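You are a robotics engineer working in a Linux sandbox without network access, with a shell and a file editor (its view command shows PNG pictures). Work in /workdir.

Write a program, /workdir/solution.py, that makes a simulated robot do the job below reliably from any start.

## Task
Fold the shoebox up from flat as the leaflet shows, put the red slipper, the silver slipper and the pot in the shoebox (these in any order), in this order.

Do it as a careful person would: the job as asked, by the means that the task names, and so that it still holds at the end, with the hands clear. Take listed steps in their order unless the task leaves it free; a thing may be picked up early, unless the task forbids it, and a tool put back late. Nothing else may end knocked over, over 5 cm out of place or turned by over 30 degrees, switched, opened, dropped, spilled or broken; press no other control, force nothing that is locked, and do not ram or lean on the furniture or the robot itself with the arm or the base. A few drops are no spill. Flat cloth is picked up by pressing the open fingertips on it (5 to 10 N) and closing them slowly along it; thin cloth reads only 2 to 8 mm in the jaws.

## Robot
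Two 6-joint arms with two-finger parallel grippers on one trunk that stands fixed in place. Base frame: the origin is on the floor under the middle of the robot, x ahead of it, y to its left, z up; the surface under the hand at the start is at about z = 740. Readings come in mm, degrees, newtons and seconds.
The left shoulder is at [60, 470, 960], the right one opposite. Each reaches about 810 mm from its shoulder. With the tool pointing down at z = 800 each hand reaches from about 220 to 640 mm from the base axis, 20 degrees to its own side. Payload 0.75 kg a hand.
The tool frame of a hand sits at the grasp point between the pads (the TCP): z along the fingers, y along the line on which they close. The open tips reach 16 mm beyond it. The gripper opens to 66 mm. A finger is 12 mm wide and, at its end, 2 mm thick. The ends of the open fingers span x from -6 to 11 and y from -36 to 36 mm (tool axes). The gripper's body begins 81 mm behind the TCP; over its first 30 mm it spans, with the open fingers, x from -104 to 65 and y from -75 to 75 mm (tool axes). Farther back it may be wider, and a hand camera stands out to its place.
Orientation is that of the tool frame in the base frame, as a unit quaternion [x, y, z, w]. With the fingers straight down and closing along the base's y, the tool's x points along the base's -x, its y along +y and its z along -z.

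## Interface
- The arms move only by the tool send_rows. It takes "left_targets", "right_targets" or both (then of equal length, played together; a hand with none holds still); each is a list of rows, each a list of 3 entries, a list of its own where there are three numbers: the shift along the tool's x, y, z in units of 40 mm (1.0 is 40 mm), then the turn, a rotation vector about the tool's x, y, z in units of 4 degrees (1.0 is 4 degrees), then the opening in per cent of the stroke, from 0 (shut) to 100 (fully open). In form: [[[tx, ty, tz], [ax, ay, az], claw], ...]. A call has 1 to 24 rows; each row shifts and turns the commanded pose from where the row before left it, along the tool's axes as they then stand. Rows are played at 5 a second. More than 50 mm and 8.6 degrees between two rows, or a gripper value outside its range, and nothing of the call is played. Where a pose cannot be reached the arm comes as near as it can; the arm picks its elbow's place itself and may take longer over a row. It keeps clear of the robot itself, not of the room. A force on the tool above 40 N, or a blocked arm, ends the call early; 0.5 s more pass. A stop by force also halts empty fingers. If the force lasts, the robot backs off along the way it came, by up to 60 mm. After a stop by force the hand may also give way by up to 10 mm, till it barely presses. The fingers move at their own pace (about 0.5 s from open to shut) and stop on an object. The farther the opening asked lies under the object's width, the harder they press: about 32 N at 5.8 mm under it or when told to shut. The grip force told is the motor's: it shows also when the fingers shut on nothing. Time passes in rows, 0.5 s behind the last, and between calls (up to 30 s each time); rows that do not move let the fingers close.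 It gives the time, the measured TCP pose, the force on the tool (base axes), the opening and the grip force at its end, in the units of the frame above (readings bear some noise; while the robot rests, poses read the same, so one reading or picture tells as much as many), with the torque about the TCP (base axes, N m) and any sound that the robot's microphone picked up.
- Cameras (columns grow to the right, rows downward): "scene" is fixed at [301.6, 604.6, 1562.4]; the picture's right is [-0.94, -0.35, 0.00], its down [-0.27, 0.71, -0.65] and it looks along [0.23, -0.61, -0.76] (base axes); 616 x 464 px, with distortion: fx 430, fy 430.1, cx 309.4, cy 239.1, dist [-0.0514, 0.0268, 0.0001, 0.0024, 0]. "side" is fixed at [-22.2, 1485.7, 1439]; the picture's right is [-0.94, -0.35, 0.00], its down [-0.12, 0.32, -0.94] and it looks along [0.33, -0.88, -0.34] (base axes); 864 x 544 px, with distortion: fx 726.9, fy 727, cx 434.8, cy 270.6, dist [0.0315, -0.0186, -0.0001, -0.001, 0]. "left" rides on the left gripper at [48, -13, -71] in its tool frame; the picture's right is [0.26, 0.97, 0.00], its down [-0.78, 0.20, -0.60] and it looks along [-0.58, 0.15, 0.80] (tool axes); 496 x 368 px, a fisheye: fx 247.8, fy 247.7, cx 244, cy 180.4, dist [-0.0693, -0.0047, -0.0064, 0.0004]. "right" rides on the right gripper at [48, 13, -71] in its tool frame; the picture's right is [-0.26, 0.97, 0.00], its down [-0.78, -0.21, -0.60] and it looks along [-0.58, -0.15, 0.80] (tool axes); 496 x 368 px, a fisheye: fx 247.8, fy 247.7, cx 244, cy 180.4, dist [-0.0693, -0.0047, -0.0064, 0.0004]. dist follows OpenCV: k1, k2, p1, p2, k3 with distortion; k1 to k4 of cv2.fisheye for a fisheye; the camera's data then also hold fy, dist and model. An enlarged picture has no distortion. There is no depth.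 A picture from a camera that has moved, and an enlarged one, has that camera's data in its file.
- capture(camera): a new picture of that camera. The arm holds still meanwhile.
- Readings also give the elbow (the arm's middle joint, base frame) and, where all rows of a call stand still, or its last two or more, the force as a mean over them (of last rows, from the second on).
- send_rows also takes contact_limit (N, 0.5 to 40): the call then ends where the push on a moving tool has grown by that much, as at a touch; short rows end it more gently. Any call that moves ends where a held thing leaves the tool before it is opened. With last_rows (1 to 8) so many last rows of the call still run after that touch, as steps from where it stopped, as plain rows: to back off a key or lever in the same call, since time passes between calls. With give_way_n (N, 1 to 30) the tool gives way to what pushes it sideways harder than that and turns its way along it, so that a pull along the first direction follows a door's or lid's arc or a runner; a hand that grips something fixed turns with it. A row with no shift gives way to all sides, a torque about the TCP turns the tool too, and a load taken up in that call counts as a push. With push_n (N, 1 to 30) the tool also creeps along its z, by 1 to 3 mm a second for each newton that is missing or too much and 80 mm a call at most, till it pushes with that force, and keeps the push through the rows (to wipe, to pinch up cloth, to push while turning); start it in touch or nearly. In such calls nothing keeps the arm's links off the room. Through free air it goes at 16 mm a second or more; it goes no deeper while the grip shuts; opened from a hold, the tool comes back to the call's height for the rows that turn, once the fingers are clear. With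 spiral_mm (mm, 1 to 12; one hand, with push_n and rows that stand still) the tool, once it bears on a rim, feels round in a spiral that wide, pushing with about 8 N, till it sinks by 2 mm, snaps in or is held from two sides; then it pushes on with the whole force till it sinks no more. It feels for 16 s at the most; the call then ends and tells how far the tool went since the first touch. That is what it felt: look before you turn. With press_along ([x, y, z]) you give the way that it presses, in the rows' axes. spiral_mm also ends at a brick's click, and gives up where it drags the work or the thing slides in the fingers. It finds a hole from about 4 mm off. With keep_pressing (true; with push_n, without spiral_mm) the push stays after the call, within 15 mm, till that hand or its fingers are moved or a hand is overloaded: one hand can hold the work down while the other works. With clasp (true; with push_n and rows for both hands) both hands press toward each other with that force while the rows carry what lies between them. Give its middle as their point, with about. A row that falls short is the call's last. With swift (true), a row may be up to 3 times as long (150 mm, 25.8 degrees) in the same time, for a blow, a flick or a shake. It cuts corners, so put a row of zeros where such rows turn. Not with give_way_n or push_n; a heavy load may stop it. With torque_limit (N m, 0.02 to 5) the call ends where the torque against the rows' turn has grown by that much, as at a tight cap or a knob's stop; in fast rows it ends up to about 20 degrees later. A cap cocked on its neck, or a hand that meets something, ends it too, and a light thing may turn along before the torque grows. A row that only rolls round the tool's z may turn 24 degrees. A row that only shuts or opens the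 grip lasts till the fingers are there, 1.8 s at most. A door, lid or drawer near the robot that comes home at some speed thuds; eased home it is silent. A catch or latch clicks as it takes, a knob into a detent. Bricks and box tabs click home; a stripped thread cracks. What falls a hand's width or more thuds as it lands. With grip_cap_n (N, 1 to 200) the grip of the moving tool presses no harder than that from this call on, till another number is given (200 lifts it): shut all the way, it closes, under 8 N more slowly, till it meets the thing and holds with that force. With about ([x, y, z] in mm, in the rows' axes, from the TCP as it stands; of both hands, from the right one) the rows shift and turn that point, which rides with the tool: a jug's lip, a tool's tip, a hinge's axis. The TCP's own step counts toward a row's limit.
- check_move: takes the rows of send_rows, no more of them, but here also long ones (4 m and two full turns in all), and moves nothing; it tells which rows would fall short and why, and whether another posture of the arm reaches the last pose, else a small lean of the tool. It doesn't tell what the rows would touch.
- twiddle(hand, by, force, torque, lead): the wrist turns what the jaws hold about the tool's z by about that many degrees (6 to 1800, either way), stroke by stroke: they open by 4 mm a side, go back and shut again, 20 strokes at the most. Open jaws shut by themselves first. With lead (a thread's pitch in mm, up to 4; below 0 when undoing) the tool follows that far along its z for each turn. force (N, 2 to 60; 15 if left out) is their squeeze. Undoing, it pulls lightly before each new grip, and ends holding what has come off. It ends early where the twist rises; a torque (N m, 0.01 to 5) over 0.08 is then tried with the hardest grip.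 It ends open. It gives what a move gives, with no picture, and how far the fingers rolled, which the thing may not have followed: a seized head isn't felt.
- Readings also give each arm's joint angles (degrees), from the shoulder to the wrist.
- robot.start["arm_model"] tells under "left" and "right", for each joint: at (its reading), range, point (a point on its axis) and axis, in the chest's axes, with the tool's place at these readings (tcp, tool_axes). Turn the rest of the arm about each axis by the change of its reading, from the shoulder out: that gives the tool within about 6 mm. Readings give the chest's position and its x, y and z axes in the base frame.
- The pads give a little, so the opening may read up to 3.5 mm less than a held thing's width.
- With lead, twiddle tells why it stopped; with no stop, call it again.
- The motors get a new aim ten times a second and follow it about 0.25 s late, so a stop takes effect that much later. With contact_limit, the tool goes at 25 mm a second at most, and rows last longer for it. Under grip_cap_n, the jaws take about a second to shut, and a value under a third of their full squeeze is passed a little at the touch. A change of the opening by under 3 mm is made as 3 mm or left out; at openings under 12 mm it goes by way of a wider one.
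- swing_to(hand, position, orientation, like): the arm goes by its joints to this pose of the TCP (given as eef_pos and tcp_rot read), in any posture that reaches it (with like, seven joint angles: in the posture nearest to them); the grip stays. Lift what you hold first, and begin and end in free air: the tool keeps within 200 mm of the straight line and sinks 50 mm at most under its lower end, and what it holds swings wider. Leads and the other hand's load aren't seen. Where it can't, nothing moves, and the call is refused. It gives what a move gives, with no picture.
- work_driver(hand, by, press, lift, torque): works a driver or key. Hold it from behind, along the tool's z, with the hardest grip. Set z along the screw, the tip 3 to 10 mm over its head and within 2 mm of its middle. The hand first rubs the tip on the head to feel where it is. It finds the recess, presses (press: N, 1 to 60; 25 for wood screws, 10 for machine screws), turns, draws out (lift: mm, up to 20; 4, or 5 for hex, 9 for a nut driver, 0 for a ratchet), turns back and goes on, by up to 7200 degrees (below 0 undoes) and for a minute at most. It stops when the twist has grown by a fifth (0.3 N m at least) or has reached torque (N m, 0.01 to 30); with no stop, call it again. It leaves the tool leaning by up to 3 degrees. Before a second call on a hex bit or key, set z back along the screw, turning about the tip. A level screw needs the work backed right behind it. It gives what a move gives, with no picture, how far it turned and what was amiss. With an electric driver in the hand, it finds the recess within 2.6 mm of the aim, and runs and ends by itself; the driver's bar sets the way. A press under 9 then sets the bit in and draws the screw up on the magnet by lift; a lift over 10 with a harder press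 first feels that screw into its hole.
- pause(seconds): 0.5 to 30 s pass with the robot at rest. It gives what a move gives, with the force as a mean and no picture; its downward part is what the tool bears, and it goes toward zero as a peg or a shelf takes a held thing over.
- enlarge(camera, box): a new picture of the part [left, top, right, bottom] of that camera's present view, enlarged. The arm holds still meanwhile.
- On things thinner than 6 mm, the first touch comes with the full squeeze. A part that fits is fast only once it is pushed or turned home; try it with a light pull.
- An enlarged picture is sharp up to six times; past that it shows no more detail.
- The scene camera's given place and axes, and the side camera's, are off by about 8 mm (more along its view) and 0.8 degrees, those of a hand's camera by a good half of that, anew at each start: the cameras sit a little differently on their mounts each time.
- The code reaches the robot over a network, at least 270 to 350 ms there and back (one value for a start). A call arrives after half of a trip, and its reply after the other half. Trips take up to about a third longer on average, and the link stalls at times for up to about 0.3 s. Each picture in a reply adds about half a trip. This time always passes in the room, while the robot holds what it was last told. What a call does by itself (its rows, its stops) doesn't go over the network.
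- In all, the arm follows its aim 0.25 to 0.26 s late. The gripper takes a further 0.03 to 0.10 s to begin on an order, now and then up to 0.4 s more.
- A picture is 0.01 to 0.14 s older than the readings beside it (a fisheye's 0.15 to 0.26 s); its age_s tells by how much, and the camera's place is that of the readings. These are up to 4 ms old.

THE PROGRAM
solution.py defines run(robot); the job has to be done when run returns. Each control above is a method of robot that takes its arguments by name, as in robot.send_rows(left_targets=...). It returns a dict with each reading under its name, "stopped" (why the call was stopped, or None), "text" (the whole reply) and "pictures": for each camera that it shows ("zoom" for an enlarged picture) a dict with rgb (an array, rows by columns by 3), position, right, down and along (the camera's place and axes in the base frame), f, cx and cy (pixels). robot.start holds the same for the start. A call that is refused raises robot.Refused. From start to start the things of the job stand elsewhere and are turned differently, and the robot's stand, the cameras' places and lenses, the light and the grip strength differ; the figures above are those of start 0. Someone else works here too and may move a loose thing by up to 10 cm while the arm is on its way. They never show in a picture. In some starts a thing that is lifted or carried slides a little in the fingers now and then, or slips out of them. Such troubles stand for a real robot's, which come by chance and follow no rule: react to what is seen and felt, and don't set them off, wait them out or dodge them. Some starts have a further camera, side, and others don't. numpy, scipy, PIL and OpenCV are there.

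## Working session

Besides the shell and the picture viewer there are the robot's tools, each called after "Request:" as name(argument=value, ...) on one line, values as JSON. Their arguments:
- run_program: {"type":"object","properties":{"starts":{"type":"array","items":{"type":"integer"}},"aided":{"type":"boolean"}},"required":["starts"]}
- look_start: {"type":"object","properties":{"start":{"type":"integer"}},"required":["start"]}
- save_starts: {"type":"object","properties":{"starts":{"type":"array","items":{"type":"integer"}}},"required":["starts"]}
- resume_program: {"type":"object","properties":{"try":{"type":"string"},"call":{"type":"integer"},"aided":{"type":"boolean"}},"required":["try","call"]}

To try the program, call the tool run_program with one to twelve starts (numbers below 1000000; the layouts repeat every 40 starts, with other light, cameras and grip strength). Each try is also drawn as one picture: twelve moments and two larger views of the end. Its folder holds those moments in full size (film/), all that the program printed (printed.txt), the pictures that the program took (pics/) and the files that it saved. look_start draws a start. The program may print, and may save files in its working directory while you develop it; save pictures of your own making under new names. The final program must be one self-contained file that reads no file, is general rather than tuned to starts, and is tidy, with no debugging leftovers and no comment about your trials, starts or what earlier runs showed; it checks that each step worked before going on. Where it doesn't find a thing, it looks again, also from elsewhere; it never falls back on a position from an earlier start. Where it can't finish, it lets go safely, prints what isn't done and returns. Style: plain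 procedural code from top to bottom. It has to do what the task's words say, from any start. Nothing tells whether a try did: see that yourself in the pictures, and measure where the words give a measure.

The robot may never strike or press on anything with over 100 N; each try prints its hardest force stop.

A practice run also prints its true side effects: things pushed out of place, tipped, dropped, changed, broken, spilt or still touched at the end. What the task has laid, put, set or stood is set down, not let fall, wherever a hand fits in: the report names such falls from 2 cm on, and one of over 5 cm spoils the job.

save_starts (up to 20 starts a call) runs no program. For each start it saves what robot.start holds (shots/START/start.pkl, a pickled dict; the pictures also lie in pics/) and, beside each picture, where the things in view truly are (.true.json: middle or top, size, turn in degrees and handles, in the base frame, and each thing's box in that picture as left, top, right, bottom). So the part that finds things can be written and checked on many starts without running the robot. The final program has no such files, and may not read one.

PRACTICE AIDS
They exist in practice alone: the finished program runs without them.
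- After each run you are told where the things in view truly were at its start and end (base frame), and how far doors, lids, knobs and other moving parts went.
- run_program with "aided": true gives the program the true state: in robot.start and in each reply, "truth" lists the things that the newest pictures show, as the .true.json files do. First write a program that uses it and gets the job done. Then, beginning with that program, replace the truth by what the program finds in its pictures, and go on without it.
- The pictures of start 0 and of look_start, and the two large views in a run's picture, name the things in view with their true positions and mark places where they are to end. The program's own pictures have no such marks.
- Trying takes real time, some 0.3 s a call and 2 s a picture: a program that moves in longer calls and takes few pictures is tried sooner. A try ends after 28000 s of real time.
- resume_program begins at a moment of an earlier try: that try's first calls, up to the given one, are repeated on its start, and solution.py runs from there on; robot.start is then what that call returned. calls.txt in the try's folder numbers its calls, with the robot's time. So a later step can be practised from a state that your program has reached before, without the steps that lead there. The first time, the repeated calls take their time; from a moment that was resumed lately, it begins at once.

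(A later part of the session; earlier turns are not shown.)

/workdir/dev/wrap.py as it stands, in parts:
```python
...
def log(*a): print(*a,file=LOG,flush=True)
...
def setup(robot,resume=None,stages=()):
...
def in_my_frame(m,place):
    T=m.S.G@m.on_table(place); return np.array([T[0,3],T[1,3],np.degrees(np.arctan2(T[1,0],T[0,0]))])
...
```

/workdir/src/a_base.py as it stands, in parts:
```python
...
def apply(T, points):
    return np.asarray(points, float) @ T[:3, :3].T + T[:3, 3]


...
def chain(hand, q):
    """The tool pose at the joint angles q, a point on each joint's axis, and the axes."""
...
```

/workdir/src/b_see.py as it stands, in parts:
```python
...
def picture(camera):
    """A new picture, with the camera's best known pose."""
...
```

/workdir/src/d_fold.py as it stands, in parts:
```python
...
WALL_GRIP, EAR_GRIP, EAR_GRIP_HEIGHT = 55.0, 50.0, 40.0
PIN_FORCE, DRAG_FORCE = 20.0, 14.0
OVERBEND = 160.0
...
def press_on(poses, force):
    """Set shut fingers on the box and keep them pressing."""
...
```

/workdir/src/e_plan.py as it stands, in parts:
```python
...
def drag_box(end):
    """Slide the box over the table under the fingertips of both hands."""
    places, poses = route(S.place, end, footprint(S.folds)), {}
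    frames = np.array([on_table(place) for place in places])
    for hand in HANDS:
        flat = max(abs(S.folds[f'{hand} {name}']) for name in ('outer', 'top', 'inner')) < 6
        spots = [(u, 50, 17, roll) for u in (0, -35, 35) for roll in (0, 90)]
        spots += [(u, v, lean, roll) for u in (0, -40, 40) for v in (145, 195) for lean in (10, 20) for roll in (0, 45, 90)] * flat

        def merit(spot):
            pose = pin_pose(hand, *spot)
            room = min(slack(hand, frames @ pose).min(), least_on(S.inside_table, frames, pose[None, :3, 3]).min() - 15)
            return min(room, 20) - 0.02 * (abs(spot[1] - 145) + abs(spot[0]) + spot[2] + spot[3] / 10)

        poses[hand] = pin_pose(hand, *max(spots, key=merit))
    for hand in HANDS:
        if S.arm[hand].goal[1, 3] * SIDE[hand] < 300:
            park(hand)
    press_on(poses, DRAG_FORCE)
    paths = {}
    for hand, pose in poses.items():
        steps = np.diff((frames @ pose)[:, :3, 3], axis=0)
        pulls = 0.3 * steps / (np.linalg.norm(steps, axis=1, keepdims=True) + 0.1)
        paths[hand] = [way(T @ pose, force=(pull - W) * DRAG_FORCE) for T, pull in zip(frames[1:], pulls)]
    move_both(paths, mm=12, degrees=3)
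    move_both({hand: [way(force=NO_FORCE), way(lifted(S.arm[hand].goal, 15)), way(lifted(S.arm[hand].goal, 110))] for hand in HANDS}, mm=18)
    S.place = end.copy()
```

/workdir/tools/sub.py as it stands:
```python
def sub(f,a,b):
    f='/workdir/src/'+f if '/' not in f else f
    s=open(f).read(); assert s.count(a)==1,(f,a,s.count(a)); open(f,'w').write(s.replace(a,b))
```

```bash
cd /workdir; sed -n 105,260p runs/048_start65/log.txt | grep -v -E 'swin|capt' | sed -E 's/ +/ /g' | cut -c1-170; cat dev/watch.py | head -120
```

```text
> do_step the back wall @88 [460 -72 24.8] 
> drag_box [390. -40. -20.] @88 [460 -72 24.8] 
#89 196s press_on:1067 L[-2 1 1] F[ 1 -0 -1] o3.6/0 
#91 200s press_on:1067 R[ 1 -1 -0] F[-8 -0 1] o3.0/0 
#93 203s press_on:1069 L[ 1 -1 1] F[ 1 -2 4] o3.6/0 R[-0 -0 1] F[ 2 -0 3] o3.0/0 
#94 205s press_on:1070 L[-1 -1 -0] F[ 2 -4 17] o3.3/0 R[-1 -0 -0] F[ 3 1 14] o3.0/0 
#95 211s drag_box:1325 L[-1 -0 -0] F[-13 7 15] o3.9/1 R[-2 -3 -0] F[8 3 5] o3.3/1 [419_-50_-7.7] LWT=1 RWT=1 
#96 213s drag_box:1326 L[ 1 1 -3] F[-0 0 -5] o3.6/0 R[-1 1 1] F[ 0 -1 -5] o3.0/0 [419_-49_-7.7] 
< drag_box @96 -> None est [390. -40. -20.] [419 -49 -7.7] LWT=1 RWT=1
#98 217s picture_of_box:891 R[0 1 2] F[-1 1 -0] o65.7/0 
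 box 1v None q=1.01 at [417.5 -50.8 -7.8] err [-0.1 -0.2 -0.2] 
 box 1v None q=1.00 at [417.8 -50.8 -7.8] err [ 0.1 -0.3 -0.1] 
> drag_box [390. -40. -20.] @102 [419 -49 -7.7] LWT=1 RWT=1
#105 227s press_on:1067 R[-0 -2 1] F[7 2 1] o3.9/0 
#107 232s press_on:1069 L[ 0 -1 0] F[ 1 -2 2] o3.6/0 R[-2 -1 -3] F[1 0 3] o3.9/0 
#108 234s press_on:1070 L[-1 -1 -0] F[ 2 -1 14] o3.6/0 R[-1 -1 -0] F[ 3 0 16] o3.9/0 [420_-48_-7.9] 
#109 237s drag_box:1325 L[-3 -1 -0] F[-11 6 14] o3.6/0 R[-0 -4 -0] F[9 3 5] o4.2/1 [412_-44_-11.1] 
#110 240s drag_box:1326 L[ 0 2 -2] F[-1 -0 -7] o3.6/0 R[0 2 2] F[-0 0 -5] o3.9/0 
< drag_box @110 -> None est [390. -40. -20.] [412 -44 -11.1] LWT=1 RWT=1
#112 244s picture_of_box:891 R[1 2 4] F[ 0 -0 -1] o66.0/0 
 box 1v None q=1.01 at [410. -46.1 -11.3] err [-0.2 -0.6 -0.2] 
> drag_box [390. -40. -20.] @114 [412 -44 -11.2] LWT=1 RWT=1
#117 252s press_on:1067 R[-1 -1 1] F[ 2 1 -3] o2.1/0 
#119 256s press_on:1069 L[-0 -0 -2] F[ 2 -2 4] o3.6/0 R[-2 0 -1] F[1 0 3] o2.1/0 
#120 258s press_on:1070 L[-1 1 -0] F[ 1 -0 15] o3.6/0 R[-3 -1 -0] F[ 1 1 17] o2.1/0 
#121 262s drag_box:1325 L[-1 -1 -0] F[-9 8 14] o3.6/0 R[-1 -4 -0] F[10 3 4] o2.1/1 [408_-44_-13.1] 
#122 264s drag_box:1326 L[-1 1 1] F[-1 0 -6] o3.6/0 R[1 1 1] F[-1 -0 -5] o2.1/0 
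< drag_box @122 -> None est [390. -40. -20.] [408 -44 -13.1] LWT=1 RWT=1
#124 268s picture_of_box:891 R[2 1 3] F[-0 0 -0] o66.0/0 
 box 1v None q=1.05 at [406.1 -46.5 -13.3] err [-0.6 -0.8 -0.1] 
> drag_box [390. -40. -20.] @126 [408 -44 -13.1] LWT=1 RWT=1
#129 277s press_on:1067 R[-0 -1 0] F[ 5 2 -1] o3.0/0 
#131 281s press_on:1069 L[-1 0 -0] F[ 1 -0 2] o3.6/0 R[-2 1 1] F[1 1 3] o3.0/0 
#132 283s press_on:1070 L[-2 1 -1] F[ 4 -3 18] o3.6/0 R[-2 0 -0] F[ 1 2 16] o3.0/0 
#133 286s drag_box:1325 L[-2 -0 -0] F[-8 3 16] o3.6/0 R[-1 -3 -0] F[9 4 3] o3.3/0 [407_-44_-13.7] 
#134 289s drag_box:1326 L[-1 1 -3] F[-0 1 -5] o3.6/0 R[1 2 0] F[-0 0 -5] o3.0/0 [407_-44_-13.8] 
< drag_box @134 -> None est [390. -40. -20.] [407 -44 -13.8] LWT=1 RWT=1
< do_step @134 HALTED the shoebox does not come within reach for the back wall [407 -44 -13.8] LWT=1 RWT=1
#135 290s let_go:340 L[-0 1 -1] F[ 4 -3 -4] o29.4/0 
#136 292s let_go:340 R[1 2 2] F[-1 -0 -1] o30.0/0 
> do_step the back wall @138 [407 -44 -13.7] LWT=1 RWT=1
#139 299s picture_of_box:891 R[ 0 -1 0] F[-2 -2 -3] o66.0/0 
 box 1v None q=1.08 at [405.9 -45.5 -14. ] err [ 0.1 0. -0.3] 
> set_aside red slipper @141 [407 -44 -13.7] LWT=1 RWT=1
#143 307s look_down:855 L[-1 2 -0] F[ 4 -1 0] o65.4/0 
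 found red slipper [433.7 324.1] 41 s=1.13 inbox [-62.7 365.3] err [ 1.1 -1.4] -2
< set_aside @145 -> None est [405.9 -45.5 -14. ] [407 -44 -13.8] LWT=1 RWT=1
> set_aside silver slipper @145 [407 -44 -13.8] LWT=1 RWT=1
 found silver slipper [ 345.5 -396.3] 113 s=0.97 inbox [ 26.5 -355. ] err [-1.2 1.2] 1
< set_aside @148 -> None est [405.9 -45.5 -14. ] [407 -44 -13.7] LWT=1 RWT=1
> set_aside pot @148 [407 -44 -13.7] LWT=1 RWT=1
 found pot [ 553.4 -337.8] -5 s=1.00 inbox [ 214. -247.8] err [-1.3 1.7] 14
< set_aside @150 -> None est [405.9 -45.5 -14. ] [407 -44 -13.7] LWT=1 RWT=1
> drag_box [390. -40. -20.] @150 [407 -44 -13.7] LWT=1 RWT=1
#151 323s press_on:1067 L[ 0 -0 -0] F[ 4 -1 -1] o3.0/0 
#153 326s press_on:1067 R[ 1 -1 -0] F[0 1 2] o3.6/0 
#155 330s press_on:1069 L[ 0 -1 2] F[ 2 -2 3] o3.0/0 R[0 1 0] F[2 1 4] o3.6/0 
#156 332s press_on:1070 L[-0 0 -0] F[ 2 0 14] o3.0/0 R[-2 -1 -0] F[ 3 -1 12] o3.6/0 
#157 335s drag_box:1325 L[-0 -0 -0] F[ 4 -2 13] o3.0/0 R[-2 -3 -0] F[7 2 1] o3.9/1 [404_-43_-14.4] 
#158 338s drag_box:1326 L[ 2 -0 -3] F[-1 0 -5] o3.0/0 R[2 1 1] F[ 0 -0 -4] o3.6/0 [404_-42_-14.4] 
< drag_box @158 -> None est [390. -40. -20.] [404 -42 -14.4] LWT=1 RWT=1
#160 342s picture_of_box:891 R[3 2 2] F[-0 -0 -0] o65.7/0 
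 box 1v None q=1.01 at [401.8 -43.3 -14.4] err [-1.3 0.4 0. ] 
#164 348s press_on:1069 L[-0 -0 0] F[-2 3 3] o3.0/0 
#165 350s press_on:1070 L[-1 0 -1] F[ 0 -0 17] o3.0/0 
 box 1v None q=1.03 at [403.5 -44.4 -14.5] err [ 0.4 -0.7 -0.1] 
#168 354s loosen_edge:1089 R[ 1 0 -1] F[-6 -3 -1] o61.5/0 
#170 358s meet_edge:1078 R[-1 -1 -0] F[2 2 2] o61.5/0 
#171 361s meet_edge:1079 R[-0 -3 0] F[19 4 -2] o63.0/4 [404_-43_-14.8] 
#172 364s loosen_edge:1092 R[-1 -3 -0] F[16 6 2] o62.1/2 BW=3 
#173 365s loosen_edge:1093 R[-0 -0 0] F[-10 -8 2] o66.0/0 BW=1 
#174 367s meet_edge:1078 R[ 1 -1 0] F[-12 -8 1] o66.0/0 
#175 369s meet_edge:1079 R[-0 -0 0] F[21 8 -2] o66.0/0 [403_-43_-15.0] 
#176 370s raise_panel:1104 R[-1 -0 0] F[-3 -7 3] o66.0/0 [403_-43_-15.3] 
#177 376s raise_panel:1119 R[35 -8 30] F[11 7 -1] o26.1/1 [402_-43_-15.2] BW=94 
#178 379s raise_panel:1119 R[ 5 -1 8] F[ 4 1 10] o25.8/0 BW=145 LBE=-11 RBE=-11 
#179 380s fold_wall:1129 R[ 3 -1 4] F[ 7 5 15] o26.1/1 [402_-43_-15.3] BW=150 LBE=-26 RBE=-26 
#180 381s fold_wall:1129 R[ 1 -0 1] F[ 1 0 15] o26.1/1 BW=156 LBE=-44 RBE=-44 
#181 382s fold_wall:1129 R[-1 -1 -4] F[ 7 7 14] o26.1/1 BW=163 LBE=-73 RBE=-73 
#182 383s fold_wall:1129 R[-1 -1 -4] F[ 7 7 15] o26.1/1 LBE=-76 RBE=-76 
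#183 386s fold_wall:1133 R[ 2 -1 -0] F[-10 -8 1] o25.8/0 BW=92 RBE=-39 
#184 388s picture_of_box:891 R[ 1 -3 0] F[ 1 0 -4] o25.8/0 [402_-43_-15.4] LBE=-39 
#185 389s picture_of_box:891 R[ 1 -2 2] F[-0 -1 -5] o65.7/0 
 box 1v back q=1.04 at [400.7 -45.4 -15.5] err [ 0.1 -0.6 -0.2] BW=91 RBE=-40
< do_step @187 -> None est [400.7 -45.4 -15.5] [402 -43 -15.4] BW=92 LBE=-39 RBE=-39 LWT=1 RWT=1
> do_step the front wall @187 [402 -43 -15.4] BW=92 LBE=-39 RBE=-39 LWT=1 RWT=1
#188 395s do_step:1520 L[-0 -2 -2] F[ 0 0 -5] o3.0/0 
#190 399s press_on:1067 R[ 0 -0 1] F[ 4 4 -0] o2.1/0 
#192 402s press_on:1069 R[-0 0 -0] F[2 2 2] o2.1/0 
#193 404s press_on:1070 R[-1 -0 -1] F[ 7 8 16] o2.1/0 
#194 406s picture_of_box:891 L[-0 2 -0] F[ 7 -2 -1] o65.7/0 [402_-43_-15.3] 
 box 1v None q=1.02 at [401. -44.3 -15.6] err [ 0.4 0.2 -0.4] BW=91 LBE=-40
#197 410s loosen_edge:1089 L[-1 -1 0] F[-8 5 -0] o61.8/0 
#199 414s meet_edge:1078 L[-1 -2 -1] F[ 1 -2 2] o61.8/0 
#200 416s meet_edge:1079 L[ 1 -1 0] F[-13 13 8] o63.0/4 [402_-43_-15.7] 
#201 419s loosen_edge:1092 L[ 2 -1 -0] F[-11 10 9] o62.1/0 [403_-44_-15.9] FW=3 
#202 421s loosen_edge:1093 L[ 0 1 -2] F[ 7 -10 -4] o66.0/0 [403_-44_-16.0] FW=1 
#203 422s meet_edge:1078 L[-0 -0 -1] F[ 4 -10 -6] o66.0/0 
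#204 425s meet_edge:1079 L[2 1 0] F[-13 14 7] o66.0/0 
#205 426s raise_panel:1104 L[3 1 0] F[-2 -0 -3] o66.0/0 [403_-44_-15.9] 
#206 432s raise_panel:1119 L[-33 8 29] F[-9 11 2] o26.7/1 [404_-44_-16.2] FW=96 
#207 434s raise_panel:1119 L[-3 -1 5] F[-15 18 14] o27.6/4 FW=148 LFE=-19 RFE=-19 
#208 435s fold_wall:1129 L[-2 -1 2] F[ 1 -4 14] o27.0/1 [404_-45_-16.2] FW=153 LFE=-35 RFE=-35 
#209 436s fold_wall:1129 L[-1 -0 -1] F[-1 -1 12] o26.4/0 FW=159 LFE=-59 RFE=-59 
#210 437s fold_wall:1129 L[-2 0 -4] F[ 2 -4 12] o26.1/0 FW=162 LFE=-72 RFE=-72 
#211 440s fold_wall:1133 L[-0 0 -2] F[ 8 -12 -2] o26.4/0 FW=89 LFE=-36 
"""logs what the vision finds beside the truth (if there is any); changes nothing"""
import wrap, numpy as np
from wrap import log
def watch(m,spy):
    S=m.S; mt,lb,ft,rb,pc=m.map_table,m.look_at_box,m.find_thing,m.read_box,m.plan_carry
    def map_table(v):
        mt(v)
        if spy.place is not None: wrap.gauge(m,spy)
    def read_box(views,expected,part):
        q=rb(views,expected,part); F=spy.folds(); h=views[0].camera
        e=S.place-wrap.in_my_frame(m,spy.place) if spy.place is not None else ''
        log(f'  box {len(views)}v {part} q={q:.2f} at {S.place} err {e}',' '.join(f"{k}={S.folds[n]:.0f}"+(f"({F[k]:.0f})" if k in F and abs(F[k]-S.folds[n])>4 else '') for k,n in wrap.NAMES.items() if not n.startswith(m.OTHER[h]) and (abs(S.folds[n])>2 or abs(F.get(k,0))>2)))
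        return q
    def find(name,*a):
        t=ft(name,*a); e=''
        if name in spy.T: u=wrap.true_thing(m,spy,name); e=f'err {t.centre-u.centre} {(t.turn-u.turn+90)%180-90:.0f}'
        log(f'  found {name} {t.centre} {t.turn:.0f} s={t.score:.2f} inbox {m.in_box_frame(t.centre)} {e}'); return t
    def plan(*a):
        p=pc(*a); log('  plan',*p); return p
    m.map_table,m.find_thing,m.read_box,m.plan_carry=map_table,find,read_box,plan
```

```bash
cd /workdir; for d in runs/047_* runs/048_*; do echo "== $d"; grep -E '^[<>] drag_box|drag_box:1325|drag_box:13[12][0-9] ' $d/log.txt | grep -v -E 'F\[.*\] o.*F\[.*zz' | sed -E 's/ +/ /g; s/(BW|FW|L[A-Z]+|R[A-Z]+)=-?[0-9]+ ?//g' | awk 'NR%4!=3' | cut -c1-150; done | head -150
```

```text
== runs/047_start46
> drag_box [390. -40. -20.] @70 [429 -33 12.1] 
#77 160s drag_box:1311 L[-2 1 -1] F[-13 9 16] o2.5/0 R[-1 -4 0] F[10 5 4] o2.7/0 [414_-51_-12.0] 
< drag_box @78 -> None est [390. -40. -20.] [414 -51 -12.2] 
> drag_box [390. -40. -20.] @82 [414 -51 -12.2] 
#89 184s drag_box:1311 L[-2 0 -0] F[-8 6 13] o2.5/0 R[-1 -3 1] F[10 4 3] o4.0/1 [406_-48_-15.0] 
< drag_box @90 -> None est [390. -40. -20.] [406 -48 -15.0] 
> drag_box [360. -10. 10.] @164 [407 -47 -16.6] 
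#173 353s drag_box:1311 L[1 2 0] F[ 9 -5 5] o2.9/1 R[-1 -2 -0] F[ -9 -10 17] o3.6/0 [377_-14_3.6] 
< drag_box @174 -> None est [360. -10. 10.] [377 -14 3.7] 
== runs/047_start47
> drag_box [390. -40. -20.] @70 [440 -29 18.8] 
#77 168s drag_box:1311 L[-0 1 -1] F[-12 9 14] o2.6/1 R[ 1 -4 1] F[10 1 7] o2.2/0 [409_-49_-13.2] 
< drag_box @78 -> None est [390. -40. -20.] [409 -49 -13.2] 
> drag_box [390. -40. -20.] @82 [409 -49 -13.3] 
#89 193s drag_box:1311 L[-4 -0 -1] F[-0 2 14] o2.6/0 R[-0 -3 1] F[11 3 4] o3.7/0 [392_-46_-18.8] 
< drag_box @90 -> None est [390. -40. -20.] [392 -46 -18.9] 
> drag_box [370. -10. 10.] @162 [394 -48 -20.1] 
#171 362s drag_box:1311 L[-2 4 -1] F[ 9 -4 5] o2.2/1 R[-2 0 1] F[-12 -8 16] o2.6/0 [379_-13_3.9] 
< drag_box @172 -> None est [370. -10. 10.] [380 -14 4.2] 
== runs/047_start49
> drag_box [390. -40. -20.] @80 [409 -12 18.9] 
#87 188s drag_box:1311 L[-2 0 -2] F[-12 8 13] o4.0/0 R[-2 -4 1] F[10 3 7] o4.0/0 [397_-46_-15.9] 
< drag_box @88 -> None est [390. -40. -20.] [397 -45 -16.2] 
> drag_box [370. -10. 10.] @160 [396 -45 -17.7] 
#169 356s drag_box:1311 L[-2 4 -1] F[ 8 -4 4] o2.9/1 R[-1 -0 0] F[-12 -8 15] o3.2/0 [379_-10_6.0] 
< drag_box @170 -> None est [370. -10. 10.] [379 -10 6.0] 
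== runs/047_start51
> drag_box [390. -40. -20.] @70 [437 50 -18.8] 
#78 163s drag_box:1311 L[ 4 5 -1] F[-4 12 14] o3.7/0 R[-4 -4 -3] F[7 7 1] o3.7/0 [401_-26_-19.0] 
< drag_box @79 -> None est [390. -40. -20.] [399 -30 -19.1] 
> drag_box [360. -10. 10.] @150 [396 -34 -21.7] 
#159 325s drag_box:1311 L[-0 5 0] F[ 9 -5 4] o2.9/1 R[-2 -2 -3] F[-10 -8 11] o3.7/0 [374_-2_4.8] 
< drag_box @160 -> None est [360. -10. 10.] [374 -2 5.1] 
== runs/047_start54
> drag_box [390. -40. -20.] @80 [409 -24 -8.0] 
#87 190s drag_box:1311 L[-0 1 0] F[-11 12 16] o2.7/0 R[-2 -3 -1] F[9 5 2] o3.3/1 [391_-46_-19.7] 
< drag_box @88 -> None est [390. -40. -20.] [391 -46 -19.7] 
> drag_box [360. -10. 10.] @160 [394 -49 -21.6] 
#169 361s drag_box:1311 L[-0 4 1] F[ 9 -3 6] o3.0/0 R[-2 -1 -1] F[-10 -10 15] o3.9/0 [369_-14_3.4] 
< drag_box @170 -> None est [360. -10. 10.] [369 -14 3.9] 
== runs/047_start55
> drag_box [360. -60. -20.] @80 [380 -45 20.8] 
#87 186s drag_box:1311 L[-3 1 -1] F[-12 10 13] o4.6/1 R[-2 -4 0] F[10 3 6] o1.8/0 [377_-64_-14.2] 
< drag_box @88 -> None est [360. -60. -20.] [378 -64 -14.6] 
> drag_box [360. -10. 10.] @162 [380 -67 -16.1] 
#171 359s drag_box:1311 L[-2 2 -0] F[10 -7 4] o2.1/0 R[-1 -2 0] F[-8 -9 15] o2.8/0 [371_-15_7.0] 
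< drag_box @172 -> None est [360. -10. 10.] [371 -15 7.0] 
== runs/047_start56
== runs/047_start57
> drag_box [320. 50. 10.] @105 [280 46 174.9] 
#112 232s drag_box:1311 L[2 1 1] F[ 6 -2 4] o3.1/0 R[-4 0 -1] F[-13 -9 18] o3.1/3 [321_48_-172.3] 
< drag_box @113 -> None est [320. 50. 10.] [322 48 -171.8] 
> drag_box [ 360. -100. 20.] @140 [318 49 -170.4] 
#149 308s drag_box:1311 L[ 2 3 -0] F[-4 12 15] o4.1/0 R[-2 -2 -0] F[4 5 2] o2.4/0 [364_-97_-161.1] 
< drag_box @150 -> None est [ 360. -100. 20.] [363 -99 -160.9] 
> drag_box [330. -20. -10.] @176 [366 -98 -160.1] 
#185 383s drag_box:1311 L[-1 3 0] F[ 2 -6 3] o3.8/0 R[-0 -2 0] F[7 3 2] o2.8/1 [339_-28_174.3] 
< drag_box @186 -> None est [330. -20. -10.] [338 -27 174.0] 
> drag_box [340. -30. 10.] @218 [337 -27 173.6] 
#227 480s drag_box:1311 L[0 4 0] F[10 -5 6] o3.2/0 R[-4 1 -1] F[-13 -5 17] o2.8/1 [344_-28_-172.3] 
< drag_box @228 -> None est [340. -30. 10.] [345 -28 -171.8] 
== runs/047_start58
> drag_box [410. 30. 0.] @97 [349 48 14.0] 
#106 223s drag_box:1311 L[-2 1 -1] F[-11 6 15] o2.6/0 R[ 1 -5 -0] F[-5 -2 6] o3.2/0 [415_28_1.1] 
< drag_box @107 -> None est [410. 30. 0.] [416 28 1.3] 
> drag_box [350. 0. 0.] @186 [415 28 1.8] 
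#195 412s drag_box:1311 L[-2 3 -1] F[ 6 -1 1] o3.2/0 R[-3 -2 0] F[9 7 5] o2.9/0 [358_1_-0.2] 
< drag_box @196 -> None est [350. 0. 0.] [357 1 -0.3] 
== runs/047_start60
> drag_box [410. 30. 0.] @141 [382 37 25.8] 
#150 304s drag_box:1311 L[-3 -0 -2] F[-12 4 15] o2.8/0 R[-0 -4 1] F[11 5 5] o3.1/0 [410_26_3.2] 
< drag_box @151 -> None est [410. 30. 0.] [410 27 3.0] 
> drag_box [350. 0. 0.] @204 [409 27 3.1] 
#213 446s drag_box:1311 L[-3 4 -1] F[ 3 -0 1] o3.7/0 R[-0 -2 1] F[10 5 5] o2.8/0 [352_4_1.1] 
< drag_box @214 -> None est [350. 0. 0.] [351 4 1.1] 
== runs/048_start56
> drag_box [360. -60. -20.] @70 [291 -88 -30.3] 
#77 171s drag_box:1325 L[-2 -2 0] F[-9 3 14] o3.6/0 R[-3 -0 -1] F[-11 -6 13] o3.6/0 [350_-70_-23.0] 
< drag_box @78 -> None est [360. -60. -20.] [352 -70 -23.1] 
> drag_box [350. -20. 10.] @151 [351 -74 -24.9] 
#152 324s drag_box:1318 swin 
#154 329s drag_box:1318 swin 
#160 343s drag_box:1325 L[0 4 1] F[ 8 -4 6] o4.3/1 R[-2 -1 -1] F[-12 -9 15] o4.1/0 [355_-29_3.8] 
#161 345s drag_box:1326 L[-1 -0 -0] F[ 1 -0 -5] o3.8/0 R[ 1 -1 -2] F[-1 -2 -5] o3.8/0 [355_-29_3.9] 
== runs/048_start61
> drag_box [390. -40. -20.] @81 [415 -16 4.0] 
#88 194s drag_box:1325 L[-0 1 -1] F[-12 11 16] o3.6/1 R[-1 -3 1] F[10 4 6] o2.2/0 [402_-41_-15.3] 
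< drag_box @89 -> None est [390. -40. -20.] [402 -41 -15.7] 
> drag_box [370. -10. 10.] @162 [400 -42 -17.7] 
#163 346s drag_box:1318 swin 
#165 352s drag_box:1318 swin 
#171 365s drag_box:1325 L[-2 4 0] F[ 9 -6 4] o3.1/1 R[-1 0 0] F[-11 -8 14] o3.6/0 [382_-9_5.1] 
#172 368s drag_box:1326 L[-0 -1 -1] F[-2 1 -5] o3.1/0 R[ 0 -1 -1] F[ 1 1 -6] o3.6/0 [383_-8_5.1] 
== runs/048_start62
> drag_box [390. -40. -20.] @93 [414 5 17.9] 
#100 218s drag_box:1325 L[-1 2 -1] F[-11 9 14] o3.2/0 R[ 0 -3 1] F[9 3 4] o2.6/0 [401_-41_-15.6] 
< drag_box @101 -> None est [390. -40. -20.] [401 -41 -15.7] 
> drag_box [360. -10. 10.] @173 [401 -44 -17.8] 
#174 362s drag_box:1318 swin 
#176 368s drag_box:1318 swin 
#182 381s drag_box:1325 L[-2 4 -1] F[ 9 -5 5] o3.2/1 R[-1 -0 1] F[-9 -9 17] o3.2/0 [372_-8_5.3] 
#183 383s drag_box:1326 L[-1 -1 0] F[-0 -0 -5] o2.9/0 R[ 1 -0 -2] F[ 0 -1 -5] o3.2/0 [371_-8_5.7] 
== runs/048_start63
> drag_box [360. -60. -20.] @80 [395 52 -15.3] 
#81 178s drag_box:1318 swin [395_52_-15.2] 
#89 195s drag_box:1326 L[-0 1 -2] F[-1 0 -5] o2.9/0 R[ 1 -2 -1] F[-1 -1 -5] o2.2/0 
< drag_box @89 -> None est [360. -60. -20.] [372 -55 -19.7] 
> drag_box [350. -20. 10.] @161 [370 -56 -21.3] 
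#163 347s drag_box:1318 R[-0 0 -1] F[-2 -1 -5] o3.8/0 [369_-57_-21.2] 
#164 349s drag_box:1318 swin 
#170 363s drag_box:1325 L[-0 4 -0] F[10 -5 6] o3.2/1 R[-4 -1 -0] F[-13 -8 15] o3.8/0 [364_-23_4.2] 
< drag_box @171 -> None est [350. -20. 10.] [365 -24 4.7] 
== runs/048_start65
> drag_box [390. -40. -20.] @88 [460 -72 24.8] 
#95 211s drag_box:1325 L[-1 -0 -0] F[-13 7 15] o3.9/1 R[-2 -3 -0] F[8 3 5] o3.3/1 [419_-50_-7.7] 
< drag_box @96 -> None est [390. -40. -20.] [419 -49 -7.7] 
> drag_box [390. -40. -20.] @102 [419 -49 -7.7] 
#103 224s drag_box:1318 swin 
#110 240s drag_box:1326 L[ 0 2 -2] F[-1 -0 -7] o3.6/0 R[0 2 2] F[-0 0 -5] o3.9/0 
< drag_box @110 -> None est [390. -40. -20.] [412 -44 -11.1] 
> drag_box [390. -40. -20.] @114 [412 -44 -11.2] 
#121 262s drag_box:1325 L[-1 -1 -0] F[-9 8 14] o3.6/0 R[-1 -4 -0] F[10 3 4] o2.1/1 [408_-44_-13.1] 
#122 264s drag_box:1326 L[-1 1 1] F[-1 0 -6] o3.6/0 R[1 1 1] F[-1 -0 -5] o2.1/0 
< drag_box @122 -> None est [390. -40. -20.] [408 -44 -13.1] 
#127 273s drag_box:1318 swin 
#133 286s drag_box:1325 L[-2 -0 -0] F[-8 3 16] o3.6/0 R[-1 -3 -0] F[9 4 3] o3.3/0 [407_-44_-13.7] 
#134 289s drag_box:1326 L[-1 1 -3] F[-0 1 -5] o3.6/0 R[1 2 0] F[-0 0 -5] o3.0/0 [407_-44_-13.8] 
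> drag_box [390. -40. -20.] @150 [407 -44 -13.7] 
#157 335s drag_box:1325 L[-0 -0 -0] F[ 4 -2 13] o3.0/0 R[-2 -3 -0] F[7 2 1] o3.9/1 [404_-43_-14.4] 
#158 338s drag_box:1326 L[ 2 -0 -3] F[-1 0 -5] o3.0/0 R[2 1 1] F[ 0 -0 -4] o3.6/0 [404_-42_-14.4] 
> drag_box [360. -20. 10.] @231 [403 -44 -16.2] 
#232 483s drag_box:1318 swin 
#233 486s drag_box:1318 R[-0 3 1] F[-1 0 -4] o2.1/0 [402_-44_-16.2] 
#240 501s drag_box:1325 L[-1 4 -0] F[10 -6 5] o2.1/1 R[-1 0 -0] F[-8 -8 16] o2.1/0 [374_-16_5.3] 
#241 504s drag_box:1326 L[-1 -0 -1] F[-1 1 -6] o2.1/0 R[1 1 0] F[-1 -0 -4] o2.1/0 
< drag_box @241 -> None est [360. -20. 10.] [374 -16 5.3] 
== runs/048_start66
> drag_box [360. 60. 20.] @93 [331 14 155.6] 
#100 224s drag_box:1325 L[-1 3 0] F[ 9 -4 5] o2.0/0 R[-1 -1 0] F[-12 -10 16] o3.1/2 [369_62_-163.3] 
< drag_box @101 -> None est [360. 60. 20.] [370 63 -163.4] 
> drag_box [360. 100. -10.] @156 [371 64 -161.4] 
#157 337s drag_box:1318 L[-2 -1 -2] F[-0 1 -4] o2.7/0 [371_64_-161.7] 
#159 342s drag_box:1318 swin [371_64_-161.7] 
#165 355s drag_box:1325 L[-2 -3 0] F[-13 2 17] o2.7/0 R[-1 -4 0] F[9 5 5] o3.5/0 [376_94_177.0] 
#166 358s drag_box:1326 L[-0 0 -1] F[-1 0 -6] o2.7/0 R[-1 0 -2] F[-1 -2 -5] o3.5/0 [377_95_177.0] 
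> drag_box [360. -10. 10.] @197 [376 95 177.0] 
#198 431s drag_box:1318 swin 
#199 433s drag_box:1318 R[ 1 1 -2] F[-0 -0 -5] o3.5/0 [375_94_176.6] 
#206 450s drag_box:1325 L[ 4 5 -0] F[-2 12 16] o2.7/0 R[-1 -2 0] F[4 7 5] o3.5/0 [366_-2_-171.8] 
```

```bash
cd /workdir; cat dev/sol_dev.py; cat dev/wrap.py; cat tools/sub.py; ls runs/048_start65 | head -40
```

```text
import sys; sys.path.insert(0,'/workdir/dev')
import wrap, watch
def run(robot):
    m,spy=wrap.setup(robot,stages=('calibrate','set_aside','drag_box','do_step','put_in'))
    watch.watch(m,spy)
    m.run(spy)
import sys,os,pickle,types,glob,time,inspect,traceback,copy
import numpy as np
np.set_printoptions(precision=1,suppress=True,linewidth=250)
def source(): return ''.join(open(f).read() for f in sorted(glob.glob('/workdir/src/[a-z]_*.py')))
def load(keep=False):
    m=types.ModuleType('sol'); src=source(); sys.modules['sol']=m
    if keep: open('sol_used.py','w').write(src)
    exec(compile(src,os.path.abspath('sol_used.py') if keep else 'sol','exec'),m.__dict__); return m
LOG=None
def log(*a): print(*a,file=LOG,flush=True)
def short(t): return ''.join(w[0] for w in t['name'][8:].split()).upper()
ORDER=('FW','BW','LFE','LBE','RFE','RBE','LOW','LWT','LIW','ROW','RWT','RIW')
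def true_place(T):
    b=T['shoebox']; a0=np.radians((b['yaw']+180)%180-90); H={short(t):t for t in T.values() if 'pivot' in t}
    M={'FW':(-76,0),'BW':(76,0),'LOW':(0,105.7),'ROW':(0,-105.7)}
    p=np.array([(0,0)]+[M[k] for k in M if k in H],float); q=np.array([b['centre'][:2]]+[H[k]['pivot'][:2] for k in M if k in H],float)
    pc,qc=p.mean(0),q.mean(0); a=np.angle((((q-qc)@[1,1j])*np.conj((p-pc)@[1,1j])).sum()+8000*np.exp(1j*a0)); c=qc@[1,1j]-np.exp(1j*a)*(pc@[1,1j])
    return np.array([c.real,c.imag,np.degrees(a)])
class Spy:
    def __init__(s,robot,m,n=0):
        s.r=robot; s.m=m; s.n=n; s.start=robot.start; s.Refused=robot.Refused; s.T={}; s.last=''; s.place=None; s.t=0; s.shots=[]; s.eat(robot.start)
    def eat(s,r):
        T={t['name']:t for t in r.get('truth',[])}; s.T.update(T); s.t=r.get('time',s.t)
        if 'shoebox' in T: s.place=true_place(T)
    def folds(s): return {short(t):t['now'] for t in s.T.values() if 'now' in t}
    def state(s):
        if s.place is None: return ''
        F=s.folds(); return f"[{s.place[0]:.0f} {s.place[1]:.0f} {s.place[2]:.1f}] "+' '.join(f"{k}={F[k]:.0f}" for k in ORDER if k in F and abs(F[k])>.6)
    def __getattr__(s,name):
        def f(**k):
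            fr=[x for x in traceback.extract_stack() if x.filename.endswith('sol_used.py')]
            who=[x for x in fr if x.name not in ('play','move_both','move','swing','picture','travel','park','<listcomp>','holding','rise')]
            tag=f'{who[-1].name}:{who[-1].lineno}' if who else ''
            try: r=getattr(s.r,name)(**k)
            except s.Refused as e: s.n+=1; log(f'#{s.n} {tag} {name} REFUSED',str(e)[:200]); raise
            s.n+=1; s.eat(r); S=s.m.S; out=''
            if name=='capture':
                s.shots.append(dict(n=s.n,tag=tag,camera=k['camera'],T=copy.deepcopy(s.T),place=s.place,folds=s.folds(),S=snap(S),pic=r['pictures'][k['camera']]))
                pickle.dump(s.shots.pop(),open(f'shot_{s.n:04d}.pkl','wb'))
            if 'time' in r:
                old=S.reply; S.reply=r
                for h in ('left','right'):
                    if h+'_targets' in k:
                        e=s.m.here(h)[:3,3]-S.arm[h].goal[:3,3]; out+=f" {h[0].upper()}{e.round(0)} F{np.array(r[h+'_force']).round(0)} o{r[h+'_opening']:.1f}/{r[h+'_finger_force']:.0f}"
                S.reply=old
            far=[l for l in r.get('text','').split('\n') if 'out of reach' in l or 'falls short' in l or 'fell short' in l]
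            st=s.state(); new=' '.join(x for x in st.replace(' ','_',2).split() if x not in s.last.replace(' ','_',2).split()); s.last=st
            log(f"#{s.n} {s.t:.0f}s {tag} {name[:4] if name!='send_rows' else ''}{out}".replace('. ',' ').replace('.]',']'),new,('STOP '+r['stopped'][:100]) if r.get('stopped') else '',r.get('heard') or '',*far)
            return r
        return f
def snap(S): return pickle.dumps({k:v for k,v in vars(S).items() if k not in ('robot','reply','steps')}|{'reply':{k:v for k,v in S.reply.items() if k not in('pictures','truth','text')}})
def setup(robot,resume=None,stages=()):
    global LOG; LOG=open('log.txt','w'); m=load(True); spy=Spy(robot,m,resume[1] if resume else 0)
    if resume:
        vars(m.S).update(pickle.load(open(f'/workdir/runs/{resume[0]}/state_{resume[1]:04d}.pkl','rb'))); m.S.robot=spy
    def stage(name):
        g=getattr(m,name)
        def f(*a,**k):
            open(f'state_{spy.n:04d}.pkl','wb').write(snap(m.S)); log(f'> {name} {a[0][0].name if name=="do_step" else a[0] if name in ("carry","drag_box","put_in","set_aside") else ""} @{spy.n} {spy.state()}')
            try: r=g(*a,**k)
            except m.Halted as e: log(f'< {name} @{spy.n} HALTED {str(e)[:100]}',spy.state()); raise
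            log(f'< {name} @{spy.n} ->',r if isinstance(r,(bool,np.bool_,float,int,str,type(None))) else '',f'est {m.S.place}' if hasattr(m.S,'place') else '',spy.state()); open(f'state_{spy.n:04d}.pkl','wb').write(snap(m.S)); return r
        setattr(m,name,f)
    for n in stages: stage(n)
    m.print=lambda *a:(log('PRINT',*a),print(*a))
    return m,spy
NAMES={'FW':'front','BW':'back','LFE':'left front ear','LBE':'left back ear','RFE':'right front ear','RBE':'right back ear','LOW':'left outer','LWT':'left top','LIW':'left inner','ROW':'right outer','RWT':'right top','RIW':'right inner'}
def gauge(m,spy):
    m.S.G=m.on_table(m.S.place)@np.linalg.inv(m.on_table(spy.place))
def in_my_frame(m,place):
    T=m.S.G@m.on_table(place); return np.array([T[0,3],T[1,3],np.degrees(np.arctan2(T[1,0],T[0,0]))])
def true_thing(m,spy,name):
    t=spy.T[name]; p=in_my_frame(m,[*t['centre'][:2],t['yaw']+90]); return types.SimpleNamespace(centre=p[:2],turn=p[2],length=t['size'][1],width=t['size'][0])
def sub(f,a,b):
    f='/workdir/src/'+f if '/' not in f else f
    s=open(f).read(); assert s.count(a)==1,(f,a,s.count(a)); open(f,'w').write(s.replace(a,b))
calls.txt
film
film.png
log.txt
pics
printed.txt
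shot_0003.pkl
shot_0005.pkl
shot_0008.pkl
shot_0011.pkl
shot_0013.pkl
shot_0015.pkl
shot_0017.pkl
shot_0019.pkl
shot_0021.pkl
shot_0023.pkl
shot_0025.pkl
shot_0028.pkl
shot_0030.pkl
shot_0032.pkl
shot_0034.pkl
shot_0036.pkl
shot_0038.pkl
shot_0040.pkl
shot_0042.pkl
shot_0046.pkl
shot_0049.pkl
shot_0051.pkl
shot_0053.pkl
shot_0055.pkl
shot_0057.pkl
shot_0059.pkl
shot_0062.pkl
shot_0064.pkl
shot_0075.pkl
shot_0077.pkl
shot_0088.pkl
shot_0100.pkl
shot_0102.pkl
shot_0114.pkl
```

```bash
cd /workdir; ls runs/048_start65/state_*; cat > solution.py <<'EOF'
import sys; sys.path.insert(0,'/workdir/dev')
import wrap, watch, numpy as np
from wrap import log
def run(robot):
    m,spy=wrap.setup(robot,resume=('048_start65',126),stages=())
    S=m.S; S.reply=robot.start
    base=m.command_for
    def fixed(hand,q,sense,force=m.NO_FORCE):
        T,points,axes=m.chain(hand,q)
        def torques(at,push): return (axes*np.cross(at-points,push)).sum(1)/1000
        weight=torques(m.apply(T,[-8,0,80-m.WRIST_TO_TCP]),-8.83*m.W)
        weight[:3]+=torques((points[2]+points[3])/2,-6.87*m.W)[:3]
        weight[:2]+=torques((points[1]+points[2])/2,-7.85*m.W)[:2]
        push=torques(m.apply(T,m.W*m.TIP),force)
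        lag=m.SAG+m.SAG_PER_LOAD*weight+sense*(m.DRAG+m.DRAG_PER_LOAD*abs(weight-push))
        return m.chain(hand,q+np.radians(lag)+push/m.STIFFNESS)[0]
    def drag(to,label):
        a=S.place.copy()
        try: m.drag_box(np.array(to,float))
        except m.Halted as e: log('HALT',e)
        m.picture('scene')
        S.place=wrap.in_my_frame(m,spy.place); log('RESULT',label,a,'->',to,'got',S.place)
    for label,cf,F in (('20N',base,20),('fix14',fixed,14),('fix18',fixed,18),('base',base,14)):
        m.command_for=cf; m.DRAG_FORCE=F
        drag([390,-40,-20],label)
        drag([420,-48,-5],label)
EOF
```

```text
runs/048_start65/state_0002.pkl
runs/048_start65/state_0043.pkl
runs/048_start65/state_0059.pkl
runs/048_start65/state_0072.pkl
runs/048_start65/state_0085.pkl
runs/048_start65/state_0088.pkl
runs/048_start65/state_0096.pkl
runs/048_start65/state_0102.pkl
runs/048_start65/state_0110.pkl
runs/048_start65/state_0114.pkl
runs/048_start65/state_0122.pkl
runs/048_start65/state_0126.pkl
runs/048_start65/state_0134.pkl
runs/048_start65/state_0138.pkl
runs/048_start65/state_0141.pkl
runs/048_start65/state_0145.pkl
runs/048_start65/state_0148.pkl
runs/048_start65/state_0150.pkl
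runs/048_start65/state_0158.pkl
runs/048_start65/state_0187.pkl
runs/048_start65/state_0215.pkl
runs/048_start65/state_0231.pkl
runs/048_start65/state_0241.pkl
runs/048_start65/state_0261.pkl
runs/048_start65/state_0281.pkl
runs/048_start65/state_0293.pkl
runs/048_start65/state_0319.pkl
runs/048_start65/state_0355.pkl
runs/048_start65/state_0358.pkl
runs/048_start65/state_0373.pkl
runs/048_start65/state_0375.pkl
runs/048_start65/state_0392.pkl
runs/048_start65/state_0395.pkl
runs/048_start65/state_0411.pkl
```

Request:
resume_program(try="048_start65", call=126, aided=true)

```text
start 65: the program ran to its end; ended at 429 s after 72 calls; force stops 0; side effects: none; picture: runs/049_start65/film.png
truly, at the start (base frame, mm): shoebox middle [460.0, -72.0, 741.0], turned -65.0 degrees; red slipper middle [414.0, 280.0, 758.0], turned -48.0 degrees; shoebox inside top [464.0, -70.0, 742.0], turned -65.0 degrees; silver slipper middle [361.0, -356.0, 758.0], turned 22.0 degrees; pot middle [556.0, -338.0, 759.0], turned -109.0 degrees; shoebox left inner wall middle [378.0, 106.0, 741.0], turned to 0.0 degrees (shut 90.0, open 0.0); shoebox left wall top middle [391.0, 78.0, 741.0], turned to 0.0 degrees (shut 90.0, open 0.0); shoebox left outer wall middle [404.0, 50.0, 741.0], turned to 0.0 degrees (shut 90.0, open 0.0); shoebox left front ear middle [309.0, 10.0, 741.0], turned to 0.0 degrees (shut 90.0, open 0.0); shoebox right front ear middle [424.0, -240.0, 741.0], turned to 0.0 degrees (shut 90.0, open 0.0); shoebox left back ear middle [496.0, 96.0, 741.0], turned to 0.0 degrees (shut 90.0, open 0.0); shoebox right inner wall middle [542.0, -250.0, 741.0], turned to 0.0 degrees (shut 90.0, open 0.0); shoebox right wall top middle [529.0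, -222.0, 741.0], turned to 0.0 degrees (shut 90.0, open 0.0); shoebox right outer wall middle [516.0, -194.0, 741.0], turned to 0.0 degrees (shut 90.0, open 0.0); shoebox front wall middle [365.0, -116.0, 741.0], turned to 0.0 degrees (shut 90.0, open 0.0); shoebox back wall middle [555.0, -28.0, 741.0], turned to 0.0 degrees (shut 90.0, open 0.0)
truly, at the end (base frame, mm): shoebox middle [422.0, -45.0, 741.0], turned -95.0 degrees; red slipper middle [434.0, 327.0, 758.0], turned -47.0 degrees; shoebox inside top [426.0, -45.0, 742.0], turned -95.0 degrees; silver slipper middle [348.0, -396.0, 758.0], turned 22.0 degrees; pot middle [556.0, -338.0, 759.0], turned -109.0 degrees; shoebox left outer wall middle [433.0, 89.0, 741.0], turned to -0.0 degrees (shut 90.0, open 0.0); shoebox left wall top middle [435.0, 120.0, 741.0], turned to 1.0 degrees (shut 90.0, open 0.0); shoebox right wall top middle [409.0, -209.0, 741.0], turned to 1.0 degrees (shut 90.0, open 0.0); shoebox right outer wall middle [412.0, -179.0, 741.0], turned to -0.0 degrees (shut 90.0, open 0.0); shoebox left inner wall middle [438.0, 150.0, 742.0], turned to -0.0 degrees (shut 90.0, open 0.0); shoebox right inner wall middle [407.0, -240.0, 742.0], turned to -0.0 degrees (shut 90.0, open 0.0); shoebox left front ear middle [330.0, 101.0, 741.0], turned to 0.0 degrees (shut 90.0, open 0.0); shoebox left back ear middle [536.0, 84.0, 741.0], turned to 0.0 degrees (shut 90.0, open 0.0); shoebox right front ear middle [309.0, -174.0, 741.0], turned to 0.1 degrees (shut 90.0, open 0.0); shoebox right back ear middle [514.0, -190.0, 741.0], turned to 0.0 degrees (shut 90.0, open 0.0); shoebox front wall middle [318.0, -36.0, 741.0], turned to 0.1 degrees (shut 90.0, open 0.0)
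truly, parts that move: shoebox left inner wall turns from 90 (shut) to 0 (open) degrees: 0 at the start, 0 to 0 on the way, -0 at the end; shoebox left wall top turns from 90 (shut) to 0 (open) degrees: 0 at the start, 0 to 1 on the way, 1 at the end; shoebox left outer wall turns from 90 (shut) to 0 (open) degrees: 0 at the start, -0.1 to 0 on the way, -0 at the end; shoebox left front ear turns from 90 (shut) to 0 (open) degrees: 0 at the start, 0 to 0 on the way, 0 at the end; shoebox right front ear turns from 90 (shut) to 0 (open) degrees: 0 at the start, 0 to 0.1 on the way, 0.1 at the end; shoebox left back ear turns from 90 (shut) to 0 (open) degrees: 0 at the start, 0 to 0 on the way, 0 at the end; shoebox right inner wall turns from 90 (shut) to 0 (open) degrees: 0 at the start, 0 to 0 on the way, -0 at the end; shoebox right wall top turns from 90 (shut) to 0 (open) degrees: 0 at the start, 0 to 1 on the way, 1 at the end
```

```bash
cd /workdir; grep -E 'RESULT|drag_box:1325|HALT' runs/049_start65/log.txt | sed -E 's/ +/ /g' | cut -c1-170
```

```text
#133 287s drag_box:1325 L[-2 1 -0] F[-8 4 18] o3.6/0 R[-3 -3 -0] F[10 2 7] o3.3/1 [404_-41_-14.8] 
RESULT 20N [406.1 -46.5 -13.3] -> [390, -40, -20] got [402.5 -43.1 -14.8]
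#142 307s drag_box:1325 L[-3 2 -1] F[ 9 -2 7] o3.6/0 R[-4 3 -1] F[-14 -1 20] o3.0/0 [420_-44_-5.1] 
RESULT 20N [402.5 -43.1 -14.8] -> [420, -48, -5] got [419.8 -46.4 -4.8]
#151 327s drag_box:1325 L[-1 -0 -0] F[-9 8 9] o3.6/0 R[ 1 -4 -1] F[9 2 6] o3.0/0 [402_-43_-15.9] 
RESULT fix14 [419.8 -46.4 -4.8] -> [390, -40, -20] got [400.2 -44.4 -15.7]
#160 347s drag_box:1325 L[-0 2 -0] F[12 -5 7] o3.6/0 R[-3 -0 -0] F[-12 -3 12] o2.7/0 [419_-44_-6.4] 
RESULT fix14 [400.2 -44.4 -15.7] -> [420, -48, -5] got [418.6 -45.5 -6. ]
#169 366s drag_box:1325 L[-1 -0 -0] F[-9 7 12] o3.6/0 R[-1 -4 -1] F[10 2 10] o3.0/0 [398_-41_-17.1] 
RESULT fix18 [418.6 -45.5 -6. ] -> [390, -40, -20] got [397. -42.4 -17.3]
#178 387s drag_box:1325 L[-2 2 -0] F[12 -6 9] o3.6/0 R[-5 1 -1] F[-12 -3 15] o3.0/0 [416_-43_-6.4] 
RESULT fix18 [397. -42.4 -17.3] -> [420, -48, -5] got [415.8 -45.6 -6. ]
#187 406s drag_box:1325 L[-2 -0 -0] F[-11 8 13] o3.6/0 R[-2 -4 -0] F[8 4 3] o3.3/2 [404_-44_-14.0] 
RESULT base [415.8 -45.6 -6. ] -> [390, -40, -20] got [403.3 -45.2 -14.3]
#196 426s drag_box:1325 L[-1 3 -0] F[11 -6 7] o3.6/0 R[-4 2 -0] F[-14 -4 17] o3.0/0 [421_-44_-5.1] 
RESULT base [403.3 -45.2 -14.3] -> [420, -48, -5] got [420.8 -46.3 -4.7]
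```

```bash
cd /workdir; python - <<'EOF'
import sys; sys.path.insert(0,'tools')
from sub import sub
sub('e_plan.py',"""    press_on(poses, DRAG_FORCE)
    paths = {}
    for hand, pose in poses.items():
        steps = np.diff((frames @ pose)[:, :3, 3], axis=0)
        pulls = 0.3 * steps / (np.linalg.norm(steps, axis=1, keepdims=True) + 0.1)
        paths[hand] = [way(T @ pose, force=(pull - W) * DRAG_FORCE) for T, pull in zip(frames[1:], pulls)]
""","""    press_on(poses, DRAG_FORCE[0])
    strides = {hand: np.diff((frames @ pose)[:, :3, 3], axis=0) for hand, pose in poses.items()}
    lengths = {hand: np.linalg.norm(stride, axis=1, keepdims=True) + 0.1 for hand, stride in strides.items()}
    paths = {}
    for hand, pose in poses.items():
        press = np.interp(lengths[hand] / np.maximum(*lengths.values()), [0, 1], DRAG_FORCE)
        forces = (0.3 * strides[hand] / lengths[hand] - W) * press
        paths[hand] = [way(T @ pose, force=force) for T, force in zip([frames[0], *frames[1:]], [forces[0], *forces])]
""")
sub('d_fold.py',"PIN_FORCE, DRAG_FORCE = 20.0, 14.0","PIN_FORCE, DRAG_FORCE = 20.0, (8.0, 21.0)")
s=open('solution.py').read()
s=s.replace("(('20N',base,20),('fix14',fixed,14),('fix18',fixed,18),('base',base,14))","(('base 8 21',base,(8,21)),('fix 8 21',fixed,(8,21)),('fix 6 18',fixed,(6,18)),('base 5 22',base,(5,22)))")
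s=s.replace("drag([420,-48,-5],label)","drag([450,-60,15],label); drag([390,-40,-20],label); drag([420,-48,-5],label)")
open('solution.py','w').write(s)
EOF
```

```text
(no output)
```

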